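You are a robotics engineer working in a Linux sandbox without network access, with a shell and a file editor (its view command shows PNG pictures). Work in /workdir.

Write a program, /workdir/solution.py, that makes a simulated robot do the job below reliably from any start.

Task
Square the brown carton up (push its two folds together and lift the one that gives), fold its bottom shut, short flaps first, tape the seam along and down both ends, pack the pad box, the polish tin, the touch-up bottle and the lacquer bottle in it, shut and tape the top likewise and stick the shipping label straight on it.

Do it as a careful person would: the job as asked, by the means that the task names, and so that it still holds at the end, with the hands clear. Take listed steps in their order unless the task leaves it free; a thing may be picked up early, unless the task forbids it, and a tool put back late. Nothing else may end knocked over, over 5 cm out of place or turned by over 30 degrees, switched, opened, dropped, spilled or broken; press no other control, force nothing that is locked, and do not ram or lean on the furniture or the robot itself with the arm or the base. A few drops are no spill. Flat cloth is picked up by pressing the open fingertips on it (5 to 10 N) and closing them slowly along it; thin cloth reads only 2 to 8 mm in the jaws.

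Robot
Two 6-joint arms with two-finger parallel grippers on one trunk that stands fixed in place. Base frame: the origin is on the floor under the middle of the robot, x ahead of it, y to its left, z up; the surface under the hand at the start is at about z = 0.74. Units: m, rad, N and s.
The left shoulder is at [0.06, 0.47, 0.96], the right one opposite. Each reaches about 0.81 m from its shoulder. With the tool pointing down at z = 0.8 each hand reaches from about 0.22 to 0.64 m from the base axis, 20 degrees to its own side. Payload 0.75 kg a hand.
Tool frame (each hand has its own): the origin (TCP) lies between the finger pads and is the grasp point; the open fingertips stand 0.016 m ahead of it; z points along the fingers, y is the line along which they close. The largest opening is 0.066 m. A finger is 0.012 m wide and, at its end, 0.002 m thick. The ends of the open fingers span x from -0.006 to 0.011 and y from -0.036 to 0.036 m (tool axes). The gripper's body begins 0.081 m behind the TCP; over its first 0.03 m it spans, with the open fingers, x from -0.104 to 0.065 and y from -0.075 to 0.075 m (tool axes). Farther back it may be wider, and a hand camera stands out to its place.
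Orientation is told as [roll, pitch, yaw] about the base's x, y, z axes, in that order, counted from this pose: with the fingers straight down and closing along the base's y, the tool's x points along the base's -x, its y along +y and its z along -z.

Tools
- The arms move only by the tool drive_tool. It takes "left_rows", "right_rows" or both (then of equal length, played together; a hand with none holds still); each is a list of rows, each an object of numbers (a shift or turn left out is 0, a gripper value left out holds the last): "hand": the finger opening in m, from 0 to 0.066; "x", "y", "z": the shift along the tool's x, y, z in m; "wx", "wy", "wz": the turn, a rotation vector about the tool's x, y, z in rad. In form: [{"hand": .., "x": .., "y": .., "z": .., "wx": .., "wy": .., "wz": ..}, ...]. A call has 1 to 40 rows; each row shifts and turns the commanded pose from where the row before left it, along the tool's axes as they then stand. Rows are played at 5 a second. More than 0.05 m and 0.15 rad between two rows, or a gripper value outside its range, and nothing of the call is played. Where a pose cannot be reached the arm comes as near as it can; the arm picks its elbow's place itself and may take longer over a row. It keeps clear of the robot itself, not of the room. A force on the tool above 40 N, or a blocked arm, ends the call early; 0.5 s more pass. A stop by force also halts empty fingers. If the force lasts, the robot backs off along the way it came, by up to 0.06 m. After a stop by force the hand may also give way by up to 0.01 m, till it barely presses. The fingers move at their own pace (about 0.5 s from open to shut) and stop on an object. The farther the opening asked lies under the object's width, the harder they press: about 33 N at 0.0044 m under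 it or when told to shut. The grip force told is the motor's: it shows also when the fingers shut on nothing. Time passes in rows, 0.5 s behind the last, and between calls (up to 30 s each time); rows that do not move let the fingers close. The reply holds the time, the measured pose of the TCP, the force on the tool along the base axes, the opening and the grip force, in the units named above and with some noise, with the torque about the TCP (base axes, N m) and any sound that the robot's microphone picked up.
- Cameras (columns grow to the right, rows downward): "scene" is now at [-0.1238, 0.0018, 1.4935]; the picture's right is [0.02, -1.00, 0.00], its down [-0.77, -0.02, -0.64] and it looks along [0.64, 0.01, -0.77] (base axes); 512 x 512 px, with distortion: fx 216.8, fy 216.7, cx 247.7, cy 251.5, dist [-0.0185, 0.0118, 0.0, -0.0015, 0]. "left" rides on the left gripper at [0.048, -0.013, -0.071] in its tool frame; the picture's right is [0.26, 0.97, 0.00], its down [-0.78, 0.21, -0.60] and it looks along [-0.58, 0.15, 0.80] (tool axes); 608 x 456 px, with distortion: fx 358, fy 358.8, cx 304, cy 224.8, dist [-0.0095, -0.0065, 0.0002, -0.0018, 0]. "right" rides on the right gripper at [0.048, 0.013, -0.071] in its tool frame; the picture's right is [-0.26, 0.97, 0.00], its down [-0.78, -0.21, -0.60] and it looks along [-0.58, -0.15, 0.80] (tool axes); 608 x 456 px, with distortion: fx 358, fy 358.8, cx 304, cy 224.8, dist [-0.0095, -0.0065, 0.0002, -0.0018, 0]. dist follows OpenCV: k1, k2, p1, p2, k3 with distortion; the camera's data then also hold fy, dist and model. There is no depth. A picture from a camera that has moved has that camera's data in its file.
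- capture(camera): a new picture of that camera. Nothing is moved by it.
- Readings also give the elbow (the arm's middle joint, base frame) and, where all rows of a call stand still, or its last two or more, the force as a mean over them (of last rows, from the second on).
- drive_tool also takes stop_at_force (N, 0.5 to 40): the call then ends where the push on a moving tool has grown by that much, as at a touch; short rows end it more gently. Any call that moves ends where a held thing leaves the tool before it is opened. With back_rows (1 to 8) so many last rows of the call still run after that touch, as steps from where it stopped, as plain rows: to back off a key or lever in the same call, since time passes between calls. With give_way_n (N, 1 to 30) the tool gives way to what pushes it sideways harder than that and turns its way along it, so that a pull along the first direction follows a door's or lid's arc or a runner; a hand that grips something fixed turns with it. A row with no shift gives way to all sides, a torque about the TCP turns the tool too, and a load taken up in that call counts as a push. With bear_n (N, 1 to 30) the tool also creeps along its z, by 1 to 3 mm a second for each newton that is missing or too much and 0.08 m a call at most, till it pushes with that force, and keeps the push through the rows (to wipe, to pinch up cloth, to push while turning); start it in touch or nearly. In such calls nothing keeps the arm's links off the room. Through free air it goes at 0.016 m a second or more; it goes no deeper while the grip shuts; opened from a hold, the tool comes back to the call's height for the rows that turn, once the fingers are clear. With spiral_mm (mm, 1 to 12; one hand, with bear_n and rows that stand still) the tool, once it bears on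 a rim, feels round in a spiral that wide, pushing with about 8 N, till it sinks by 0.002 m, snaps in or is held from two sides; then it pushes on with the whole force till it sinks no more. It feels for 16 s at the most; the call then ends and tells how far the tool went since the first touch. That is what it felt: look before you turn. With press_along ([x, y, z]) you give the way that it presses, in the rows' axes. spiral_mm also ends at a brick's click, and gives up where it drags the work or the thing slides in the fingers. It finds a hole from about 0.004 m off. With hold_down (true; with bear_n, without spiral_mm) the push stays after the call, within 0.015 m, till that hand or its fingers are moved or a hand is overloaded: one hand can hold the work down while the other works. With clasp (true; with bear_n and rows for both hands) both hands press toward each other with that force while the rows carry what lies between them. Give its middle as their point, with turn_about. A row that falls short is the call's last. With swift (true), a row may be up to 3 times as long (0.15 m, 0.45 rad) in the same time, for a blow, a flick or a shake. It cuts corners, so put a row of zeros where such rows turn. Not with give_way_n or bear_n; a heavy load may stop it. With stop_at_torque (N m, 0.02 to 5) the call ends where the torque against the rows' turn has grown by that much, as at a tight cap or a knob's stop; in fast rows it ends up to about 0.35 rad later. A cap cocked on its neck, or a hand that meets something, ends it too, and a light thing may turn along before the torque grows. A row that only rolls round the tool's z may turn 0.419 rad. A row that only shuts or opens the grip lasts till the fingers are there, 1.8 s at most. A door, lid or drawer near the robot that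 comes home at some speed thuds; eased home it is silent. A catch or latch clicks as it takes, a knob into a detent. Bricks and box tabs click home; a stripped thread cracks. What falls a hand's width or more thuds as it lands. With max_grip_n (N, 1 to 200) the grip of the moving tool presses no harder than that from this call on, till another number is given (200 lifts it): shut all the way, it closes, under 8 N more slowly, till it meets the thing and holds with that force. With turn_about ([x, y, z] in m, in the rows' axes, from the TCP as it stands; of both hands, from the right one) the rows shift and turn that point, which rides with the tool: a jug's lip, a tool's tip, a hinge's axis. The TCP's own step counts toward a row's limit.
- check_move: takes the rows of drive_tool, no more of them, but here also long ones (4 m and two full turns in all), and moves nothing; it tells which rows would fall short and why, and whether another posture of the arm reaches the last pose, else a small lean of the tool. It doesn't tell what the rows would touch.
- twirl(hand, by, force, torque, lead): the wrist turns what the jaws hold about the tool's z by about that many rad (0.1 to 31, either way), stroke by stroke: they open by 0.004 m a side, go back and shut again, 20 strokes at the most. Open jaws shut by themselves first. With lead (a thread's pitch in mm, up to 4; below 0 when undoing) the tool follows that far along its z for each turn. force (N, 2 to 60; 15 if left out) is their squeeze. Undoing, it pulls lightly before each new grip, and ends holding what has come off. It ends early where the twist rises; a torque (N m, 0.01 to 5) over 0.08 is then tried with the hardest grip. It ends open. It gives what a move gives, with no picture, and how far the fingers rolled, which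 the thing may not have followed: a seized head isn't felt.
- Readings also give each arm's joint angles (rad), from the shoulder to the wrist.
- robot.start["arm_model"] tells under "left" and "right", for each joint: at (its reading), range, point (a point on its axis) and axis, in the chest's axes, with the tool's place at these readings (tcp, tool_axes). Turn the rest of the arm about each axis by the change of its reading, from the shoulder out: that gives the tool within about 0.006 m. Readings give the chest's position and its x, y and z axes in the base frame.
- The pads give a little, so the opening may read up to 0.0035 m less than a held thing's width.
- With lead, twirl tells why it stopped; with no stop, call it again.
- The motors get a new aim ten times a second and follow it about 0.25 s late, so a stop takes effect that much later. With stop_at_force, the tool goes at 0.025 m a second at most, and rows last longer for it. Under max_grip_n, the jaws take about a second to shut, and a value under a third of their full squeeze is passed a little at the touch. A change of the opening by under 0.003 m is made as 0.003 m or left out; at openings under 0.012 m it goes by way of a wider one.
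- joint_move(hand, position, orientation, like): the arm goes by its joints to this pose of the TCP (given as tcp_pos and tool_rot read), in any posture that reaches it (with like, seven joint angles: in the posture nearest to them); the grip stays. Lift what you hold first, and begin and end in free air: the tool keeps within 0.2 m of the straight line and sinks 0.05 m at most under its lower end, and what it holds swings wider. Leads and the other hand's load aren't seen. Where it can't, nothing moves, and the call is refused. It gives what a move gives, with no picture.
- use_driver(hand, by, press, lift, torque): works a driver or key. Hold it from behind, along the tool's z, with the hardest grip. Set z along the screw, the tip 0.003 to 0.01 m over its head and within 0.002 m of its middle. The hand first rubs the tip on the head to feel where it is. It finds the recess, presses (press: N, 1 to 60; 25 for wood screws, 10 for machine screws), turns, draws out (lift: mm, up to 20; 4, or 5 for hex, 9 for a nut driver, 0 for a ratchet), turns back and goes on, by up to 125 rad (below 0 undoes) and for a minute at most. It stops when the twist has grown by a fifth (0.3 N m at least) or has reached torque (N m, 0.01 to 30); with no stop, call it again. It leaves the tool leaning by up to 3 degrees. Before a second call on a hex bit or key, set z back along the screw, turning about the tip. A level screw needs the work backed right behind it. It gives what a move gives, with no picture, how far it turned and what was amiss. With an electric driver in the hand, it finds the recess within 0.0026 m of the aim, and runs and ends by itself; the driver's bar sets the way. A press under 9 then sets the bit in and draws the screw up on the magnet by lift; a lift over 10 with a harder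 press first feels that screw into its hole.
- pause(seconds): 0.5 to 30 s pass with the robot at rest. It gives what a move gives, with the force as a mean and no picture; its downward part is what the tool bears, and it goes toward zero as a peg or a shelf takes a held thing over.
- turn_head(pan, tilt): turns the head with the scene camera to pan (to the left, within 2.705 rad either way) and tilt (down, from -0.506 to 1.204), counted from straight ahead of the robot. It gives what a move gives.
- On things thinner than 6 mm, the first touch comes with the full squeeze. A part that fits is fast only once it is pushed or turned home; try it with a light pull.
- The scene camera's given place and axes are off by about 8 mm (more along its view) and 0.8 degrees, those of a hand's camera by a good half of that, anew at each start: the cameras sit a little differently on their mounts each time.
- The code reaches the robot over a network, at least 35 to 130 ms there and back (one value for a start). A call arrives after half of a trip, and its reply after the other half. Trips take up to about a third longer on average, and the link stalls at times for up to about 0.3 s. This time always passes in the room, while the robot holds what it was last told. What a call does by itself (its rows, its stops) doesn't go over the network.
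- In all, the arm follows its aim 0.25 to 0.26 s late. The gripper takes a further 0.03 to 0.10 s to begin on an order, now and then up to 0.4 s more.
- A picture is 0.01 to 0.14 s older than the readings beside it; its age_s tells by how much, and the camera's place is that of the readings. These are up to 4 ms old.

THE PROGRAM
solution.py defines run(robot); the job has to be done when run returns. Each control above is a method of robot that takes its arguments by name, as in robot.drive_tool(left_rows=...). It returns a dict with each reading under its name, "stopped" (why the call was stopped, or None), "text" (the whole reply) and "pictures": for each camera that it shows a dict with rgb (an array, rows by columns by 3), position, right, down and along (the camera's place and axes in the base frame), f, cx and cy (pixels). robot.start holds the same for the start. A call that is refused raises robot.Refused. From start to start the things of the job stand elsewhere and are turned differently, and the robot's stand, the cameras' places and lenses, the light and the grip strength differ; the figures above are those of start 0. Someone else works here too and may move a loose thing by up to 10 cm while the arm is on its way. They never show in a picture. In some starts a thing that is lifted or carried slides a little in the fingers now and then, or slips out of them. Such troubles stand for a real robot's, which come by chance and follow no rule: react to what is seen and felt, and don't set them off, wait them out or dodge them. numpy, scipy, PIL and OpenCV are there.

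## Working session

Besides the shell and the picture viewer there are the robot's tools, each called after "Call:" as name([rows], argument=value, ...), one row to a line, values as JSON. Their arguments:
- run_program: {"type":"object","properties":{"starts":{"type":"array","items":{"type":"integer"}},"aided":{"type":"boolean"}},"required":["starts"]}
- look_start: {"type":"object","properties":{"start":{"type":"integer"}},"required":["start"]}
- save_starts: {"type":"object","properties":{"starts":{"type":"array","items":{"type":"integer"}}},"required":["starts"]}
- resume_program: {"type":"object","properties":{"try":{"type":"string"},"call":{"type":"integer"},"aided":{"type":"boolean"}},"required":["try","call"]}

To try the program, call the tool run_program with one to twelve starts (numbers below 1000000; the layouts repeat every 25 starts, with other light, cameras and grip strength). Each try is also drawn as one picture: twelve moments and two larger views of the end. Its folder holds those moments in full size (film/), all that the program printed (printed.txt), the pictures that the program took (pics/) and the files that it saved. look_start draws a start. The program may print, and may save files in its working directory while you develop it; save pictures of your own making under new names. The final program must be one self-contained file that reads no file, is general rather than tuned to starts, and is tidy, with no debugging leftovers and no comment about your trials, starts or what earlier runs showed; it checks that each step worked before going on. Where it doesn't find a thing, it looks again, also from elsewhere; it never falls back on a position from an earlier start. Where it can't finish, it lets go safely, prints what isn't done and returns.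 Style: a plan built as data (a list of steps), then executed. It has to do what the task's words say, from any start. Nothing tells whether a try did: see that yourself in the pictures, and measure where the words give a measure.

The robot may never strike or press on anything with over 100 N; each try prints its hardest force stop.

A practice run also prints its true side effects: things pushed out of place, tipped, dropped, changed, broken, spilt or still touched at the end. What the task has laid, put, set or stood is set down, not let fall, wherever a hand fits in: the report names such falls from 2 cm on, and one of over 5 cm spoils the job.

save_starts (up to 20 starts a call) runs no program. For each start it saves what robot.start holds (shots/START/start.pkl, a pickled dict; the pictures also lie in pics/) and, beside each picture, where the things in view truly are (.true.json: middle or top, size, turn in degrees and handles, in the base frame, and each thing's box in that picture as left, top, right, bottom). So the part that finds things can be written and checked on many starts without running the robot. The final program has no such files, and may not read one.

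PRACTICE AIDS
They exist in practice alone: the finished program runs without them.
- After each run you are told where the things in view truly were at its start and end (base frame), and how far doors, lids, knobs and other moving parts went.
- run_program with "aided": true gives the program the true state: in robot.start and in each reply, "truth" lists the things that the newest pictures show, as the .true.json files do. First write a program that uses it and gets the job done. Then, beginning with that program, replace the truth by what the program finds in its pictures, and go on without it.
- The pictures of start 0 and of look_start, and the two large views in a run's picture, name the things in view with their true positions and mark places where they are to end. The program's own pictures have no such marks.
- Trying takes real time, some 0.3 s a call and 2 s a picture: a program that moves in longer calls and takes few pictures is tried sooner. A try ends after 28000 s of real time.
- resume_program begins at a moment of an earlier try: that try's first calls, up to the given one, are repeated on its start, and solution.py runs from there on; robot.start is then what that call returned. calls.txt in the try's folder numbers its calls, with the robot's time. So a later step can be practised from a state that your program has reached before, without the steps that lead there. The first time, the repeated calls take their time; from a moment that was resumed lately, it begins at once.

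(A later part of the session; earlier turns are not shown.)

```bash
cd /workdir && ls && wc -l src/*.py dev/*.py
```

```text
__pycache__
build.sh
dev
mk.sh
pics
runs
shots
solution.py
src
start0
  272 src/a_base.py
  296 src/b_drive.py
    6 src/c_see.py
   97 src/d_flat.py
  117 src/e_box.py
  113 src/f_tape.py
   99 src/g_goods.py
   20 dev/base0.py
  118 dev/box.py
   60 dev/cal.py
   28 dev/cal2.py
   14 dev/col.py
   12 dev/crop.py
   32 dev/dry.py
   27 dev/exp.py
   83 dev/hook.py
   46 dev/kin.py
   27 dev/lay.py
   14 dev/mont.py
   63 dev/mot0.py
  146 dev/mot1.py
   30 dev/off.py
   13 dev/sq.py
   35 dev/vis0.py
 1768 total
```

```bash
cd /workdir && cat src/a_base.py src/b_drive.py
```

```text
"""Makes up a flat carton, tapes it, packs it and labels it, with two arms and three cameras.

Lengths are in metres and forces in newtons. Joint angles are in radians, all other angles in degrees.
"""
import itertools
import math
from collections import namedtuple

import cv2
import numpy as np
from scipy.ndimage import map_coordinates
from scipy.optimize import least_squares
from scipy.spatial.transform import Rotation

SIDES = ('left', 'right')
INWARD = {'left': -1.0, 'right': 1.0}       # the way along y from each arm to the robot's middle
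TABLE = 0.74
WIDE = 0.066                                # the fingers' largest opening
ZERO = np.zeros(3)
UP = np.array([0.0, 0.0, 1.0])


class Failure(Exception):
    """A step did not do what it was meant to."""


class Stopped(Failure):
    """The robot ended a move early."""


def require(condition, complaint):
    if not condition:
        raise Failure(complaint)


# ---------------------------------------------------------------- geometry

def vec(*values):
    return np.array(values, float)


def norm(v):
    return float(np.linalg.norm(v))


def unit(v):
    return np.asarray(v, float) / norm(v)


def sin(degrees):
    return math.sin(math.radians(degrees))


def cos(degrees):
    return math.cos(math.radians(degrees))


def heading(azimuth):
    return vec(cos(azimuth), sin(azimuth), 0)


def azimuth_of(v):
    return math.degrees(math.atan2(v[1], v[0]))


def wrap(degrees, period=360):
    return (degrees + period / 2) % period - period / 2


def rot_y(radians):
    c, s = math.cos(radians), math.sin(radians)
    return np.array([[c, 0, s], [0, 1, 0], [-s, 0, c]])


def rot_z(radians):
    c, s = math.cos(radians), math.sin(radians)
    return np.array([[c, -s, 0], [s, c, 0], [0, 0, 1]])


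def yawed(degrees):
    return rot_z(math.radians(degrees))


def turn(rotation_vector):
    return cv2.Rodrigues(np.asarray(rotation_vector, float))[0]


def turn_about(axis, degrees):
    return turn(unit(axis) * math.radians(degrees))


def turn_between(first, second):
    """The rotation vector from one set of axes to another, in the first."""
    return Rotation.from_matrix(first.T @ second).as_rotvec()


def axes_from(z, x):
    z = unit(z)
    x = unit(x - z * np.dot(x, z))
    return np.c_[x, np.cross(z, x), z]


def leaning(toward, lean):
    """Tool axes with the fingers down and pointing `lean` degrees toward a level direction.

    The bulky side of the hand (its -x) faces that direction too.
    """
    return axes_from(toward * sin(lean) - UP * cos(lean), -toward * cos(lean) - UP * sin(lean))


class Frame(namedtuple('Frame', 'p R')):
    """A place and three axes."""

    def at(self, *local):
        return self.p + self.R @ vec(*local)

    def place(self, points):
        return self.p + np.asarray(points, float) @ self.R.T

    def local(self, points):
        return (np.asarray(points, float) - self.p) @ self.R

    def __mul__(self, other):
        return Frame(self.place(other.p), self.R @ other.R)

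    @property
    def inverse(self):
        return Frame(self.local(ZERO), self.R.T)

    @property
    def yaw(self):
        return azimuth_of(self.R[:, 0])


def level(x, y, z, yaw):
    return Frame(vec(x, y, z), yawed(yaw))


Block = namedtuple('Block', 'frame half')


def block(frame, xs, ys, zs):
    """The block that spans these ranges along a frame's axes."""
    span = np.array([xs, ys, zs], float)
    return Block(Frame(frame.place(span.mean(1)), frame.R), np.abs(span[:, 1] - span[:, 0]) / 2)


# ---------------------------------------------------------------- the arms' build

BASE = Frame(ZERO, np.eye(3))
HAND_DOWN = np.diag([-1.0, 1.0, -1.0])
SHOULDER = {'left': vec(0.06, 0.47, 0.96), 'right': vec(0.06, -0.47, 0.96)}
UPPER_ARM, ELBOW_OFFSET, FOREARM, HAND = math.hypot(0.3, 0.06), math.atan2(0.06, 0.3), 0.3, 0.1997
JOINT_LOW = vec(-3.054, -1.815, 0.3, -3.054, -1.8326, -3.054)     # the elbow is kept a little bent
JOINT_HIGH = vec(3.054, 1.2217, 3.1067, 3.054, 2.199, 3.054)
TIP = 0.016                                                     # the fingertips, ahead of the TCP
TIP_BACK, TIP_MIDDLE, TIP_FRONT = -0.005, 0.001, 0.008          # and their span along the tool's x

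# How far a joint stays behind its aim: by friction, under the arm's weight, and under a torque.
FRICTION = vec(0.0022, 0.003, 0.006, 0.0035, 0.004, 0.0025)
FRICTION_BY_LOAD = vec(0, 0.0017, 0, 0, 0, 0)
SAG = vec(0, 0.0031, 0.0026, 0.011, 0, 0)
STIFFNESS = vec(70, 420, 360, 60, 70, 12)

Posture = namedtuple('Posture', 'tool elbow wrist pivots axes')


def posture(side, q):
    sign, shoulder = INWARD[side], SHOULDER[side]
    base = rot_z(sign * q[0])
    elbow = shoulder + base @ rot_y(q[1] + ELBOW_OFFSET)[:, 2] * UPPER_ARM
    forearm = base @ rot_y(q[1] + q[2]) @ rot_z(sign * q[3])
    wrist = elbow + forearm[:, 2] * FOREARM
    R = forearm @ rot_y(q[4]) @ rot_z(sign * q[5])
    axes = np.array([sign * UP, base[:, 1], base[:, 1], sign * forearm[:, 2], forearm[:, 1], sign * R[:, 2]])
    pivots = np.array([shoulder, shoulder, elbow, wrist, wrist, wrist])
    return Posture(Frame(wrist + R[:, 2] * HAND, R), elbow, wrist, pivots, axes)


def joint_choices(side, tool):
    """The joint angles that put the tool there: with the wrist bent either way, or none if it is too far."""
    sign = INWARD[side]
    reach = tool.p - tool.R[:, 2] * HAND - SHOULDER[side]
    bend = (reach @ reach - UPPER_ARM ** 2 - FOREARM ** 2) / (2 * UPPER_ARM * FOREARM)
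    if abs(bend) > 1:
        return []
    bend = math.acos(bend)
    swing = math.atan2(reach[1], reach[0])
    slope = math.atan2(math.hypot(*reach[:2]), reach[2])
    slope -= math.atan2(FOREARM * math.sin(bend), UPPER_ARM + FOREARM * math.cos(bend))
    M = (rot_z(swing) @ rot_y(slope + bend)).T @ tool.R
    arm = sign * swing, slope - ELBOW_OFFSET, bend + ELBOW_OFFSET
    return [vec(*arm, sign * math.atan2(way * M[1, 2], way * M[0, 2]), way * math.acos(np.clip(M[2, 2], -1, 1)),
                sign * math.atan2(way * M[2, 1], -way * M[2, 0])) for way in (1, -1)]


def joints_near(side, tool, q):
    return min(joint_choices(side, tool), key=lambda choice: np.abs(choice - q).max(), default=None)


def leeway(q):
    """How far the joints are from their ends; below zero where they cannot be set so."""
    return -1.0 if q is None else float(min((q - JOINT_LOW).min(), (JOINT_HIGH - q).min()))


def trace(side, tools, q):
    """The joint angles for a run of tool poses, going on from q; None where the arm cannot follow."""
    track = []
    for tool in tools:
        before, q = q, joints_near(side, tool, q)
        if leeway(q) <= 0 or np.abs(q - before).max() > 1.2:
            return None
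        track.append(q)
    return track


def best_start(side, tools):
    """The joint angles to begin a run of tool poses with, and the least leeway that the run then has."""
    best, best_score, best_leeway = None, -math.inf, -1.0
    for q in joint_choices(side, tools[0]):
        track = trace(side, tools, q)
        if track:
            least = min(map(leeway, track))
            score = min(least, 0.25) - 0.02 * abs(q[3])
            if score > best_score:
                best, best_score, best_leeway = q, score, least
    return best, best_leeway


def joint_torques(arm_posture, point, force):
    return (np.cross(point - arm_posture.pivots, force) * arm_posture.axes).sum(1)


def weight_torques(arm_posture):
    tool, elbow, wrist, pivots, _ = arm_posture
    links = ((0.8, pivots[0] + (elbow - pivots[0]) * 0.68), (0.32, elbow + (wrist - elbow) * 0.35),
             (0.41, elbow + (wrist - elbow) * 0.8), (0.12, tool.at(0, 0, -0.155)), (0.6, tool.at(-0.015, 0, -0.095)))
    return sum(joint_torques(arm_posture, middle, -9.81 * mass * UP) * (np.arange(6) <= last)
               for last, (mass, middle) in enumerate(links, 1))


def hand_balls(opening):
    """Balls (x, y, z, radius, in tool axes) that fill out the fingers, the gripper and its cameras."""
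    finger = ((0.001, 0.002, 0.008, 0.008), (0.003, 0.005, -0.01, 0.012),
              (0.003, 0.01, -0.035, 0.018), (-0.002, 0.014, -0.065, 0.026))
    balls = [(x, way * (opening / 2 + y), z, radius) for way in (-1, 1) for x, y, z, radius in finger]
    balls += [(0, y, -0.099, 0.026) for y in (-0.056, -0.019, 0.019, 0.056)]
    balls += [(0.046, 0, -0.08, 0.026), (-0.08, 0, -0.106, 0.033), (-0.045, 0, -0.135, 0.03),
              (0, 0, -0.135, 0.04), (0, 0, -0.17, 0.038), (0, 0, -0.2, 0.042)]
    return np.array(balls)


def arm_balls(side, q, on_hand):
    """The balls of a whole arm in the base frame; `on_hand` are those that ride with the tool."""
    tool, elbow, wrist, _, _ = posture(side, q)
    shares = np.linspace(0.16, 1, 6)[:, None]
    links = np.r_[wrist + (elbow - wrist) * shares, elbow + (SHOULDER[side] - elbow) * shares[:3]]
    return np.r_[np.c_[tool.place(on_hand[:, :3]), on_hand[:, 3]], np.c_[links, np.full(len(links), 0.045)]]


def gaps_to_blocks(balls, blocks):
    """For each block, how far the nearest ball is from it."""
    middles, axes, halves = (np.array(part) for part in zip(*((b.frame.p, b.frame.R, b.half) for b in blocks)))
    over = np.abs((balls[None, :, :3] - middles[:, None]) @ axes) - halves[:, None]
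    return (np.linalg.norm(np.maximum(over, 0), axis=2) + np.minimum(over.max(2), 0) - balls[:, 3]).min(1)


def gap_between(first, second):
    apart = np.linalg.norm(first[:, None, :3] - second[None, :, :3], axis=2)
    return (apart - first[:, None, 3] - second[None, :, 3]).min()


# ---------------------------------------------------------------- moving the arms

# Where the tool is to be, how its fingers stand (None: as they are) and what it is to push with.
Way = namedtuple('Way', 'p R opening force', defaults=(None, ZERO))

# What a hand holds: the balls that fill it out, its mass and middle, and the point that it works with.
Load = namedtuple('Load', 'balls mass middle point', defaults=(0.0, ZERO, ZERO))
EMPTY = Load(np.zeros((0, 4)))

FIXTURES = [block(BASE, (0, 2), (-2, 2), (TABLE - 0.1, TABLE)),         # the table
            block(BASE, (-0.4, 0.19), (-0.62, 0.62), (0.79, 0.83)),     # the robot's deck
            block(BASE, (-0.1, 0.16), (0.37, 0.57), (0.83, 0.92)),      # the arms' feet
            block(BASE, (-0.1, 0.16), (-0.57, -0.37), (0.83, 0.92)),
            block(BASE, (-0.3, -0.06), (-0.08, 0.08), (0.83, 1.6))]     # the head's post
CLEARANCE = 0.025


def fingertips_at(point, R, corner=TIP_MIDDLE, opening=None, force=ZERO):
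    return Way(point - R @ vec(corner, 0, TIP), R, opening, force)


def raised(way, height):
    return way._replace(p=way.p + UP * height)


def rows_between(first, second, step):
    """How many rows the move from one way to another takes."""
    return max(norm(second.p - first.p) / step, norm(turn_between(first.R, second.R)) / min(0.12, 8 * step))


def ways_through(side, pose, keys):
    return [pose(side, *key) for a, b in zip(keys, keys[1:]) for key in np.linspace(a, b, 13)]


class Arm:
    """One arm: where it is meant to be, and the aim that gets its soft, misread joints there."""

    def __init__(self, side, reply):
        self.side = side
        self.offset = np.zeros(6)       # true joint angles less those read
        self.mount = np.zeros(6)        # the camera's turn and shift on the hand
        self.load = EMPTY
        self.opening = WIDE
        self.restart(reply)

    def restart(self, reply):
        """Takes the arm as it stands; its aim is no longer known exactly."""
        self.aim = self.read_tool(reply)
        self.q = self.true_joints(reply)
        self.slack = np.zeros(6)        # which way each joint last moved
        self.trim = np.zeros(6)
        self.force = ZERO
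        self.aim_known = False

    def read_tool(self, reply):
        R = Rotation.from_euler('xyz', reply[self.side + '_tool_rot']).as_matrix() @ HAND_DOWN
        return Frame(vec(*reply[self.side + '_tcp_pos']), R)

    def read_joints(self, reply):
        rough = np.delete(vec(*reply[self.side + '_joint angles']), 2)
        fine = joints_near(self.side, self.read_tool(reply), rough)
        return fine if fine is not None and np.abs(fine - rough).max() < 0.05 else rough

    def true_joints(self, reply):
        return self.read_joints(reply) + self.offset

    @property
    def way(self):
        return Way(*posture(self.side, self.q).tool)

    def balls(self, q=None, opening=None):
        on_hand = np.r_[hand_balls(self.opening if opening is None else opening), self.load.balls]
        return arm_balls(self.side, self.q if q is None else q, on_hand)

    def advance(self, q, force):
        """Goes on to the next joint angles and returns the aim for them."""
        now = posture(self.side, q)
        weight = weight_torques(now)
        friction = FRICTION + FRICTION_BY_LOAD * np.abs(weight)
        self.slack = np.clip(self.slack + 2 * (q - self.q) / friction, -1, 1)
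        self.q, self.force = q, force
        torque = joint_torques(now, now.tool.place(self.load.point), force)
        torque += joint_torques(now, now.tool.place(self.load.middle), 9.81 * self.load.mass * UP)
        lead = self.slack * friction - SAG * weight + torque / STIFFNESS + self.trim
        self.aim = posture(self.side, q - self.offset + lead).tool
        return self.aim


class Body:
    """Both arms, moved in true coordinates and round the things on the table."""

    def __init__(self, robot):
        self.robot = robot
        self.reply = robot.start
        self.arms = {side: Arm(side, self.reply) for side in SIDES}
        self.things = {}                # name: the blocks that it takes up
        self.sounds = []
        self.random = np.random.default_rng(0)

    # readings

    def tool(self, side):
        return posture(side, self.arms[side].true_joints(self.reply)).tool

    def miss(self, side):
        """From where the tool is meant to be to where it is."""
        return self.tool(side).p - self.arms[side].way.p

    def opening(self, side):
        return self.reply[side + '_opening']

    def take(self, reply):
        self.reply = reply
        for line in reply['text'].splitlines():
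            if line.startswith('heard:'):
                self.sounds += [sound.strip() for sound in line[6:].split(',')]
        if reply['stopped'] or 'out of reach' in reply['text']:
            for arm in self.arms.values():
                arm.restart(reply)
            raise Stopped(reply['stopped'] or 'a hand fell short')

    # moves that are given row by row

    def play(self, tracks, **options):
        """Plays, for each side, a list of (joint angles, opening, force)."""
        length = max(len(track) for track in tracks.values())
        rows = {side: [] for side in tracks}
        for i in range(length):
            steps = {}
            for side, track in tracks.items():
                arm, (q, opening, force) = self.arms[side], track[min(i, len(track) - 1)]
                before = arm.aim
                after = arm.advance(q, force)
                steps[side] = before.R, after.p - before.p, turn_between(before.R, after.R), opening
            parts = 1 + int(max(max(norm(shift) / 0.048, norm(spin) / 0.145) for _, shift, spin, _ in steps.values()))
            for side, (R, shift, spin, opening) in steps.items():
                for part in range(parts):
                    values = np.r_[shift @ R @ turn(spin * part / parts), spin] / parts
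                    rows[side].append(dict(zip(('x', 'y', 'z', 'wx', 'wy', 'wz'), values.tolist())))
                    if opening is not None:
                        rows[side][-1]['hand'] = self.arms[side].opening = float(opening)
        for first in range(0, len(rows[side]), 40):
            self.take(self.robot.drive_tool(**{s + '_rows': r[first:first + 40] for s, r in rows.items()}, **options))

    def follow(self, ways, **options):
        """Plays, for each side, a list of ways, one a row."""
        tracks = {}
        for side, track in ways.items():
            joints = trace(side, track, self.arms[side].q)
            require(joints, f'the {side} hand cannot reach')
            tracks[side] = [(q, way.opening, way.force) for q, way in zip(joints, track)]
        self.play(tracks, **options)

    def sweep(self, sides, pose, keys, step=0.008):
        """Moves through `pose(side, *key)` as its numbers run evenly from key to key."""
        keys = [vec(*key) for key in keys]
        between, joints = [], {side: [self.arms[side].q] for side in sides}
        for first, last in zip(keys, keys[1:]):
            count = 1
            for side in sides:
                ways = [pose(side, *key) for key in np.linspace(first, last, 13)]
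                joints[side] = trace(side, ways, joints[side][-1])
                require(joints[side], f'the {side} hand cannot reach')
                count = max(count, sum(rows_between(a, b, step) for a, b in zip(ways, ways[1:])),
                            norm(ways[-1].force - ways[0].force) / 2.5,
                            12 * np.abs(np.diff(joints[side], axis=0)).max() / 0.2)
            between += list(np.linspace(first, last, math.ceil(count - 0.01) + 1)[1:])
        self.follow({side: [pose(side, *key) for key in between] for side in sides})

    def glide(self, goals, step=0.02, **options):
        """Moves each side's tool in a straight line to its way."""
        starts = {side: self.arms[side].way._replace(force=self.arms[side].force) for side in goals}
        count = max(max(rows_between(starts[s], goals[s], step), norm(goals[s].force - starts[s].force) / 4, 1)
                    for s in goals)
        shares = np.linspace(0, 1, math.ceil(count - 0.01) + 1)[1:]
        self.follow({side: [Way(a.p + (b.p - a.p) * k, a.R @ turn(turn_between(a.R, b.R) * k), b.opening,
                                a.force + (b.force - a.force) * k) for k in shares]
                     for side, a, b in ((s, starts[s], goals[s]) for s in goals)}, **options)

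    def shift(self, side, by, step=0.02):
        way = self.arms[side].way
        self.glide({side: way._replace(p=way.p + by)}, step)

    def grip(self, side, opening, **options):
        arm = self.arms[side]
        self.play({side: [(arm.q, opening, arm.force)] * 4}, **options)

    def wait(self, seconds):
        self.take(self.robot.pause(seconds=seconds))

    def settle(self, *sides):
        """Works off what the joints still lack; for hands in free air."""
        for _ in range(2):
            tracks = {}
            for side in sides:
                arm = self.arms[side]
                lack = arm.q - arm.true_joints(self.reply)
                if norm(self.miss(side)) > 0.0012 or np.abs(lack).max() > 0.012:
                    arm.trim = np.clip(arm.trim + lack, -0.02, 0.02)
                    arm.slack = np.where(np.abs(lack) > 0.002, np.sign(lack), arm.slack)
                    tracks[side] = [(arm.q, None, arm.force)] * 2
            if not tracks:
                return
            self.play(tracks)

    # moves through free air

    def blocks(self, ignore=()):
        return FIXTURES + [b for name, blocks in self.things.items() if name not in ignore for b in blocks]

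    def room(self, side, q, opening=None, ignore=()):
        """The gaps from an arm, set so, to all blocks and to the other arm."""
        balls = self.arms[side].balls(q, opening)
        other = self.arms['right' if side == 'left' else 'left']
        return np.r_[gaps_to_blocks(balls, self.blocks(ignore)), gap_between(balls, other.balls())]

    def route(self, side, goal, opening):
        """Joint angles to pass through on a free way to `goal`."""
        start = self.arms[side].q
        ends = [(self.room(side, q, opening), posture(side, q).tool.p) for q in (start, goal)]

        def is_free(a, b):
            for q in np.linspace(a, b, 3 + int(np.abs(b - a).max() / 0.04))[1:-1]:
                place = posture(side, q).tool.p
                needed = np.minimum(*(gaps + 0.15 * norm(place - end) for gaps, end in ends)) - 0.004
                if (self.room(side, q, opening) < np.minimum(needed, CLEARANCE)).any():
                    return False
            return True

        def nearby(q, spread):
            tool = posture(side, q).tool
            moved = tool.p + UP * self.random.uniform(0, 0.2) - tool.R[:, 2] * self.random.uniform(0, 0.06)
            found = joints_near(side, Frame(moved + self.random.normal(0, spread, 3), tool.R), q)
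            usable = leeway(found) > 0.03 and np.abs(found - q).max() < 1.5
            return found if usable else np.clip(q + self.random.normal(0, 4 * spread, 6), JOINT_LOW, JOINT_HIGH)

        if is_free(start, goal):
            return [goal]
        for spread in np.linspace(0.005, 0.15, 400):
            path = [start, nearby(start, spread), nearby((start + goal) / 2, spread), nearby(goal, spread), goal]
            if all(is_free(a, b) for a, b in zip(path, path[1:])):
                for i in (2, 1, 1):
                    if i + 1 < len(path) and is_free(path[i - 1], path[i + 1]):
                        del path[i]
                return path[1:]
        raise Failure(f'no free way for the {side} arm')

    def anchor(self, side):
        """Gives the arm an aim in absolute terms, so that rows count from a known pose again."""
        arm = self.arms[side]
        arm.trim = np.zeros(6)
        aim = arm.advance(arm.q, ZERO)
        orientation = Rotation.from_matrix(aim.R @ HAND_DOWN).as_euler('xyz')
        self.take(self.robot.joint_move(hand=side, position=aim.p.tolist(), orientation=orientation.tolist(),
                                        like=np.insert(arm.q - arm.offset, 2, 0).tolist()))
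        arm.aim_known = True

    def track_to(self, side, ways, step):
        arm, way = self.arms[side], ways[0]
        goal, _ = best_start(side, ways)
        require(goal is not None, f'the {side} hand cannot reach')
        path = [arm.q] + self.route(side, goal, max(arm.opening, way.opening or 0))
        track = []
        for a, b in zip(path, path[1:]):
            tools = [posture(side, q).tool for q in np.linspace(a, b, 11)]
            count = max(10 * max(rows_between(u, v, step) for u, v in zip(tools, tools[1:])), np.abs(b - a).max() / 0.15)
            track += [(q, way.opening, ZERO) for q in np.linspace(a, b, 2 + int(count))[1:]]
        return track

    def travel(self, goals, step=0.035):
        """Takes each side's tool through free air to the first of its ways, in a posture that suits them all."""
        for side in goals:
            if not self.arms[side].aim_known:
                self.anchor(side)
            self.arms[side].trim = np.zeros(6)
        tracks = {side: self.track_to(side, ways, step) for side, ways in goals.items()}
        if len(tracks) == 2:
            pairs = ([self.arms[s].balls(t[min(i, len(t) - 1)][0], WIDE) for s, t in tracks.items()]
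                     for i in range(max(map(len, tracks.values()))))
            gaps = [gap_between(*pair) for pair in pairs]
            if min(gaps) < min(CLEARANCE, gaps[0] - 0.004, gaps[-1] - 0.004):
                for side, ways in goals.items():
                    self.travel({side: ways}, step)
                return
        self.play(tracks)

    def approach(self, sides, pose, *runs):
        """Travels to where these runs of keys begin."""
        keys = [key for run in runs for key in run]
        self.travel({side: ways_through(side, pose, keys) for side in sides})

    def rest(self, *sides):
        """Takes hands up and to their own side, out of the other's and the head's way."""
        self.travel({side: [Way(vec(0.3, -0.42 * INWARD[side], 1.06), HAND_DOWN)] for side in sides})
```

```bash
cd /workdir && cat src/c_see.py src/d_flat.py src/e_box.py
```

```text
LENGTH, WIDTH, HEIGHT, FLAP, CARD = 0.2, 0.14, 0.101, 0.07, 0.003
Good = namedtuple('Good', 'name length width height grip_height grip_width')
GOODS = (Good('pad box', 0.07, 0.042, 0.028, 0.019, 0.042),
         Good('polish tin', 0.052, 0.052, 0.026, 0.017, 0.052),
         Good('touch-up bottle', 0.03, 0.03, 0.074, 0.054, 0.03),
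         Good('lacquer bottle', 0.03, 0.03, 0.074, 0.054, 0.03))
# ---------------------------------------------------------------- the flat carton
# Its frame lies on the table under the middle of its lowest wall, with x along the folds and y toward the left fold.

SQUARING_PLACE = level(0.36, -0.04, TABLE, 0)


def lay_carton(job, flat, angle=2):
    """Notes where the carton lies, and how far it is opened."""
    job.flat = flat
    shift = WIDTH * cos(angle)
    job.body.things['carton'] = [block(flat, (-HEIGHT / 2 - FLAP, HEIGHT / 2 + FLAP),
                                       (-LENGTH / 2 - max(shift, 0) - CARD, LENGTH / 2 - min(shift, 0) + CARD),
                                       (0, WIDTH * sin(angle) + 2 * CARD))]


def drag_way(side, x, y, yaw, height, push):
    """The open fingertips on top of the flat carton."""
    flat = level(x, y, TABLE, yaw)
    spot = flat.at(0, 0.04, 0.008 + height) if side == 'left' else flat.at(0, -0.17, 0.011 + height)
    return fingertips_at(spot, leaning(INWARD[side] * flat.R[:, 1], 20), TIP_FRONT, WIDE, -UP * push)


def drag_carton(job, goal):
    here, there = ((*frame.p[:2], frame.yaw) for frame in (job.flat, goal))
    keys = [(*here, 0.05, 0), (*here, 0.01, 0), (*here, 0, 0), (*here, 0, 7),
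            (*there, 0, 7), (*there, 0, 0), (*there, 0.01, 0), (*there, 0.04, 0)]
    job.body.approach(SIDES, drag_way, keys)
    job.body.sweep(SIDES, drag_way, keys)


def fold_pose(flat, table_errors):
    """The left hand's open fingers along the left fold, and one finger of the right behind the other fold.

    The carton is opened by `angle`. The hands stand off by `gap` and `rise`, and push with `share` of their force.
    """
    def pose(side, angle, gap, rise, share):
        def by_angle(*values):
            return np.interp(angle, (2, 10, 20, 30, 45, 60, 80, 95, 110, 125, 135), values)

        inward, lift = INWARD[side] * flat.R[:, 1], rise + table_errors[side]
        push = share * by_angle(22, 19, 10, 7, 5.5, 4.5, 3, 1.7, 0.4, 0, 0)
        if side == 'left':
            lean = np.interp(angle, (25, 70), (20, 47))
            point = flat.at(0, LENGTH / 2 + CARD + gap, lift + 0.012 * sin(lean) - 0.001)
            return fingertips_at(point, leaning(inward, lean), TIP_BACK, WIDE, inward * push)
        fold = flat.at(0, -LENGTH / 2 - WIDTH * cos(angle), CARD + WIDTH * sin(angle))
        outside = gap + by_angle(3, 3, 3, 3, 3, 3, 3, 3, 5, 7.6, 8.5) / 1000
        below = by_angle(-0.5, -0.5, -0.5, -0.5, 0, 2, 5.7, 5.7, 5.7, 5.7, 4.2) / 1000
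        R = flat.R @ turn_about((1, 0, 0), by_angle(22, 22, 20, 18, 15, 13, 12, 12, 14, 17, 23)) @ HAND_DOWN
        down = share * by_angle(0.3, 1.3, 1.5, 1.5, 2, 3, 7, 7, 7, 5.5, 4.6)
        point = fold - inward * outside + UP * (lift - below) + R[:, 1] * 0.025
        return fingertips_at(point, R, opening=0.05, force=inward * push - UP * down)
    return pose


def feel_table(job, flat):
    """Sets both hands' fingertips on the table beside the folds; returns how high each hand finds it."""
    body, pose = job.body, fold_pose(flat, dict.fromkeys(SIDES, 0.0))

    def lowered(side, height):
        return pose(side, 2, 0.015, height - (0.0075 if side == 'right' else -0.001), 0)

    body.travel({side: ways_through(side, pose, [(2, 0.015, 0.05, 0), (2, 0, 0, 0), (80, 0, 0, 0)]) for side in SIDES})
    body.sweep(SIDES, pose, [(2, 0.015, 0.05, 0), (2, 0.015, 0.012, 0)])
    body.settle(*SIDES)
    body.sweep(SIDES, lowered, [(0.01,), (-0.004,)], step=0.003)
    errors = {side: body.miss(side)[2] - 0.004 for side in SIDES}
    print('table', errors)
    body.sweep(SIDES, lowered, [(-0.004,), (0.008,)], step=0.003)
    return errors


def open_carton(job):
    """Pushes the folds together, lifts the right one over and holds it beyond square, so that it springs back to square."""
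    body = job.body
    pose = fold_pose(job.flat, feel_table(job, job.flat))
    body.glide({side: pose(side, 2, 0.012, 0.002 * (side == 'left'), 0) for side in SIDES}, step=0.003)
    body.glide({side: pose(side, 2, 0, 0.002 * (side == 'left'), 0) for side in SIDES}, step=0.003)
    body.sweep(SIDES, pose, [(2, 0, 0, 0), (2, 0, 0, 0.1), (2, 0, 0, 1)])
    body.sweep(SIDES, pose, [(2, 0, 0, 1), (10, 0, 0, 1)], step=0.003)
    body.sweep(SIDES, pose, [(10, 0, 0, 1), (30, 0, 0, 1)], step=0.006)
    body.sweep(SIDES, pose, [(30, 0, 0, 1), (60, 0, 0, 1)], step=0.007)
    body.sweep(SIDES, pose, [(60, 0, 0, 1), (82, 0, 0, 1)], step=0.007)
    body.sweep(['left'], pose, [(82, 0, 0, 1), (82, 0, 0, 0), (82, 0.02, 0.015, 0), (82, 0.12, 0.08, 0)], step=0.015)
    body.sweep(['right'], pose, [(82, 0, 0, 1), (135, 0, 0, 1)], step=0.007)
    body.wait(25)
    body.sweep(['right'], pose, [(135, 0, 0, 1), (112, 0, 0.003, 0.6), (98, 0.002, 0.012, 0), (80, 0.01, 0.025, 0),
                                 (80, 0.03, 0.06, 0)], step=0.007)


def stand_carton_up(job):
    """Rolls the squared carton onto its top flaps."""
    flat = job.flat
    x, y, _ = SQUARING_PLACE.p
    roll_box(job, (*flat.p[:2], 0.84, flat.yaw + 90, 10), (x + 0.027, y, 0.86, 90, 100), 0.93)


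# ---------------------------------------------------------------- the standing carton
# Its frame lies in the middle of its upper rim, with x along the seam.

def stand_box(job, box, flaps=FLAP, flare=0.0):
    """Notes where the carton stands, and how high and wide its upper flaps reach."""
    job.box = box
    job.body.things['carton'] = [block(box, (-LENGTH / 2 - CARD, LENGTH / 2 + CARD),
                                       (-WIDTH / 2 - CARD - flare, WIDTH / 2 + CARD + flare),
                                       (TABLE - box.p[2], flaps))]


def cage_way(side, x, y, z, yaw, lift, gap):
    """The open fingers either side of one of two opposite corners."""
    box, sign = level(x, y, z, yaw), INWARD[side]
    inward = sign * box.R @ unit((1, 1, 0))
    corner = box.at(-sign * (LENGTH / 2 + CARD), -sign * (WIDTH / 2 + CARD), lift - 0.0185)
    return fingertips_at(corner + inward * (0.031 - gap), leaning(inward, 35), TIP_BACK, WIDE)


def slide_box(job, goal):
    """Slides and turns the standing carton, caged between the hands by two corners."""
    start = job.box
    here = (*start.p, start.yaw)
    there = (*goal.p[:2], start.p[2], goal.yaw + np.clip((goal.yaw - start.yaw) / 2, -5, 5))     # it lags in the cage
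    keys = [(*here, 0.03, 0.05), (*here, 0, 0.02), (*here, 0, 0.003),
            (*there, 0, 0.003), (*there, 0, 0.02), (*there, 0.03, 0.05)]
    job.body.approach(SIDES, cage_way, keys)
    job.body.sweep(SIDES, cage_way, keys, step=0.009)


def clasp_way(side, x, y, z, yaw, roll, gap, force):
    """The open fingertips flat on one end wall; at roll 0 the hand's bulky side is up."""
    axis = heading(yaw)
    inward, across = INWARD[side] * axis, turn_about(axis, roll) @ -UP
    tilt = np.interp(roll, (0, 180), (8, -8))
    R = axes_from(inward * cos(tilt) + across * sin(tilt), across)
    point = vec(x, y, z) - inward * (LENGTH / 2 + CARD + gap + 0.006 * abs(sin(tilt)))
    return fingertips_at(point, R, opening=WIDE, force=inward * force)


def roll_box(job, start, end, height):
    """Clasps the carton by its end walls, lifts it, rolls it and sets it down.

    `start` and `end` are the point between the hands, its yaw and the hands' roll.
    """
    body, force = job.body, 5
    high_start, high_end = ((*key[:2], height, *key[3:]) for key in (start, end))
    near_start, near_end = ((*key[:2], key[2] + 0.03, *key[3:]) for key in (start, end))
    lift = [(*near_start, 0.035, 0), (*start, 0.012, 0), (*start, 0.004, 0), (*start, 0, 0),
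            (*start, 0, force / 2), (*start, 0, force), (*high_start, 0, force)]
    roll = [lift[-1], (*high_end, 0, force)]
    lower = [roll[-1], (*end, 0, force), (*end, 0, 0), (*end, 0.015, 0), (*near_end, 0.035, 0)]
    body.approach(SIDES, clasp_way, lift, roll, lower)
    body.sweep(SIDES, clasp_way, lift)
    body.sweep(SIDES, clasp_way, roll, step=0.011)
    body.sweep(SIDES, clasp_way, lower, step=0.007)


def flap_way(hinge, out, R, opening, angle, radius, gap, push, face=1):
    """The fingertips on a flap that is folded in by `angle`: on its outer face (1) or its inner (-1)."""
    along = UP * cos(angle) - out * sin(angle)
    normal = face * (out * cos(angle) + UP * sin(angle))
    point = hinge + along * radius + normal * (CARD * (face > 0) + gap + 0.006 * abs(normal @ R[:, 0]))
    return fingertips_at(point, R, opening=opening, force=-normal * push)


def short_flap_pose(box):
    def pose(side, angle, radius, gap, push):
        out = -INWARD[side] * box.R[:, 0]
        R = leaning(out, -np.interp(angle, (45, 110), (20, 12)))
        return flap_way(box.p + out * LENGTH / 2 - UP * CARD, out, R, 0.0, angle, radius, gap, push)
    return pose


def long_flap_pose(box, face=1):
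    def pose(side, angle, radius, gap, push):
        out = -INWARD[side] * box.R[:, 1]
        R = leaning(-out, 45 if face > 0 else np.interp(angle, (-75, 0), (25, 38)))
        return flap_way(box.p + out * WIDTH / 2, out, R, WIDE, angle, radius, gap, push, face)
    return pose


def bend_flaps(job, pose, near, bend, seconds, away):
    """Both hands come near a pair of flaps, bend them, hold them so and leave them."""
    body = job.body
    bend, away = near[-1:] + bend, bend[-1:] + away
    body.approach(SIDES, pose, near, bend, away)
    body.sweep(SIDES, pose, near)
    body.settle(*SIDES)
    body.sweep(SIDES, pose, bend, step=0.004)
    body.wait(seconds)
    body.sweep(SIDES, pose, away, step=0.006)


def fold_short_flaps(job):
    """Folds both short flaps far in and holds them, so that they spring back to about level."""
    bend_flaps(job, short_flap_pose(job.box), near=[(0, 0.07, 0.025, 0), (0, 0.06, 0.008, 0)],
               bend=[(5, 0.06, 0, 0), (45, 0.057, 0, 2), (90, 0.05, 0, 3), (149, 0.047, 0, 6)],
               seconds=30,
               away=[(120, 0.047, 0.002, 1), (80, 0.047, 0.004, 0), (60, 0.047, 0.02, 0), (0, 0.07, 0.03, 0)])


def fold_long_flaps(job, flare=0):
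    """Folds both long flaps down; they spring back half way."""
    bend_flaps(job, long_flap_pose(job.box),
               near=[(-flare, 0.055, 0.03, 0), (-flare, 0.045, 0.015, 0), (-flare, 0.045, 0.004, 0)],
               bend=[(18 - flare, 0.045, 0, 4), (30, 0.045, 0, 7), (90, 0.045, 0, 7)], seconds=8,
               away=[(45, 0.045, 0, 0), (30, 0.045, 0, 0), (30, 0.06, 0.03, 0)])


def flare_long_flaps(job):
    """Bends both long flaps outward, so that a hand fits between them."""
    bend_flaps(job, long_flap_pose(job.box, face=-1), near=[(0, 0.1, 0.02, 0), (0, 0.055, 0.02, 0)],
               bend=[(0, 0.055, 0.008, 0), (-25, 0.055, 0.003, 4), (-50, 0.053, 0, 6), (-72, 0.05, 0, 6)], seconds=3,
               away=[(-45, 0.053, 0, 0), (-30, 0.055, 0.015, 0), (-30, 0.085, 0.04, 0)])
```

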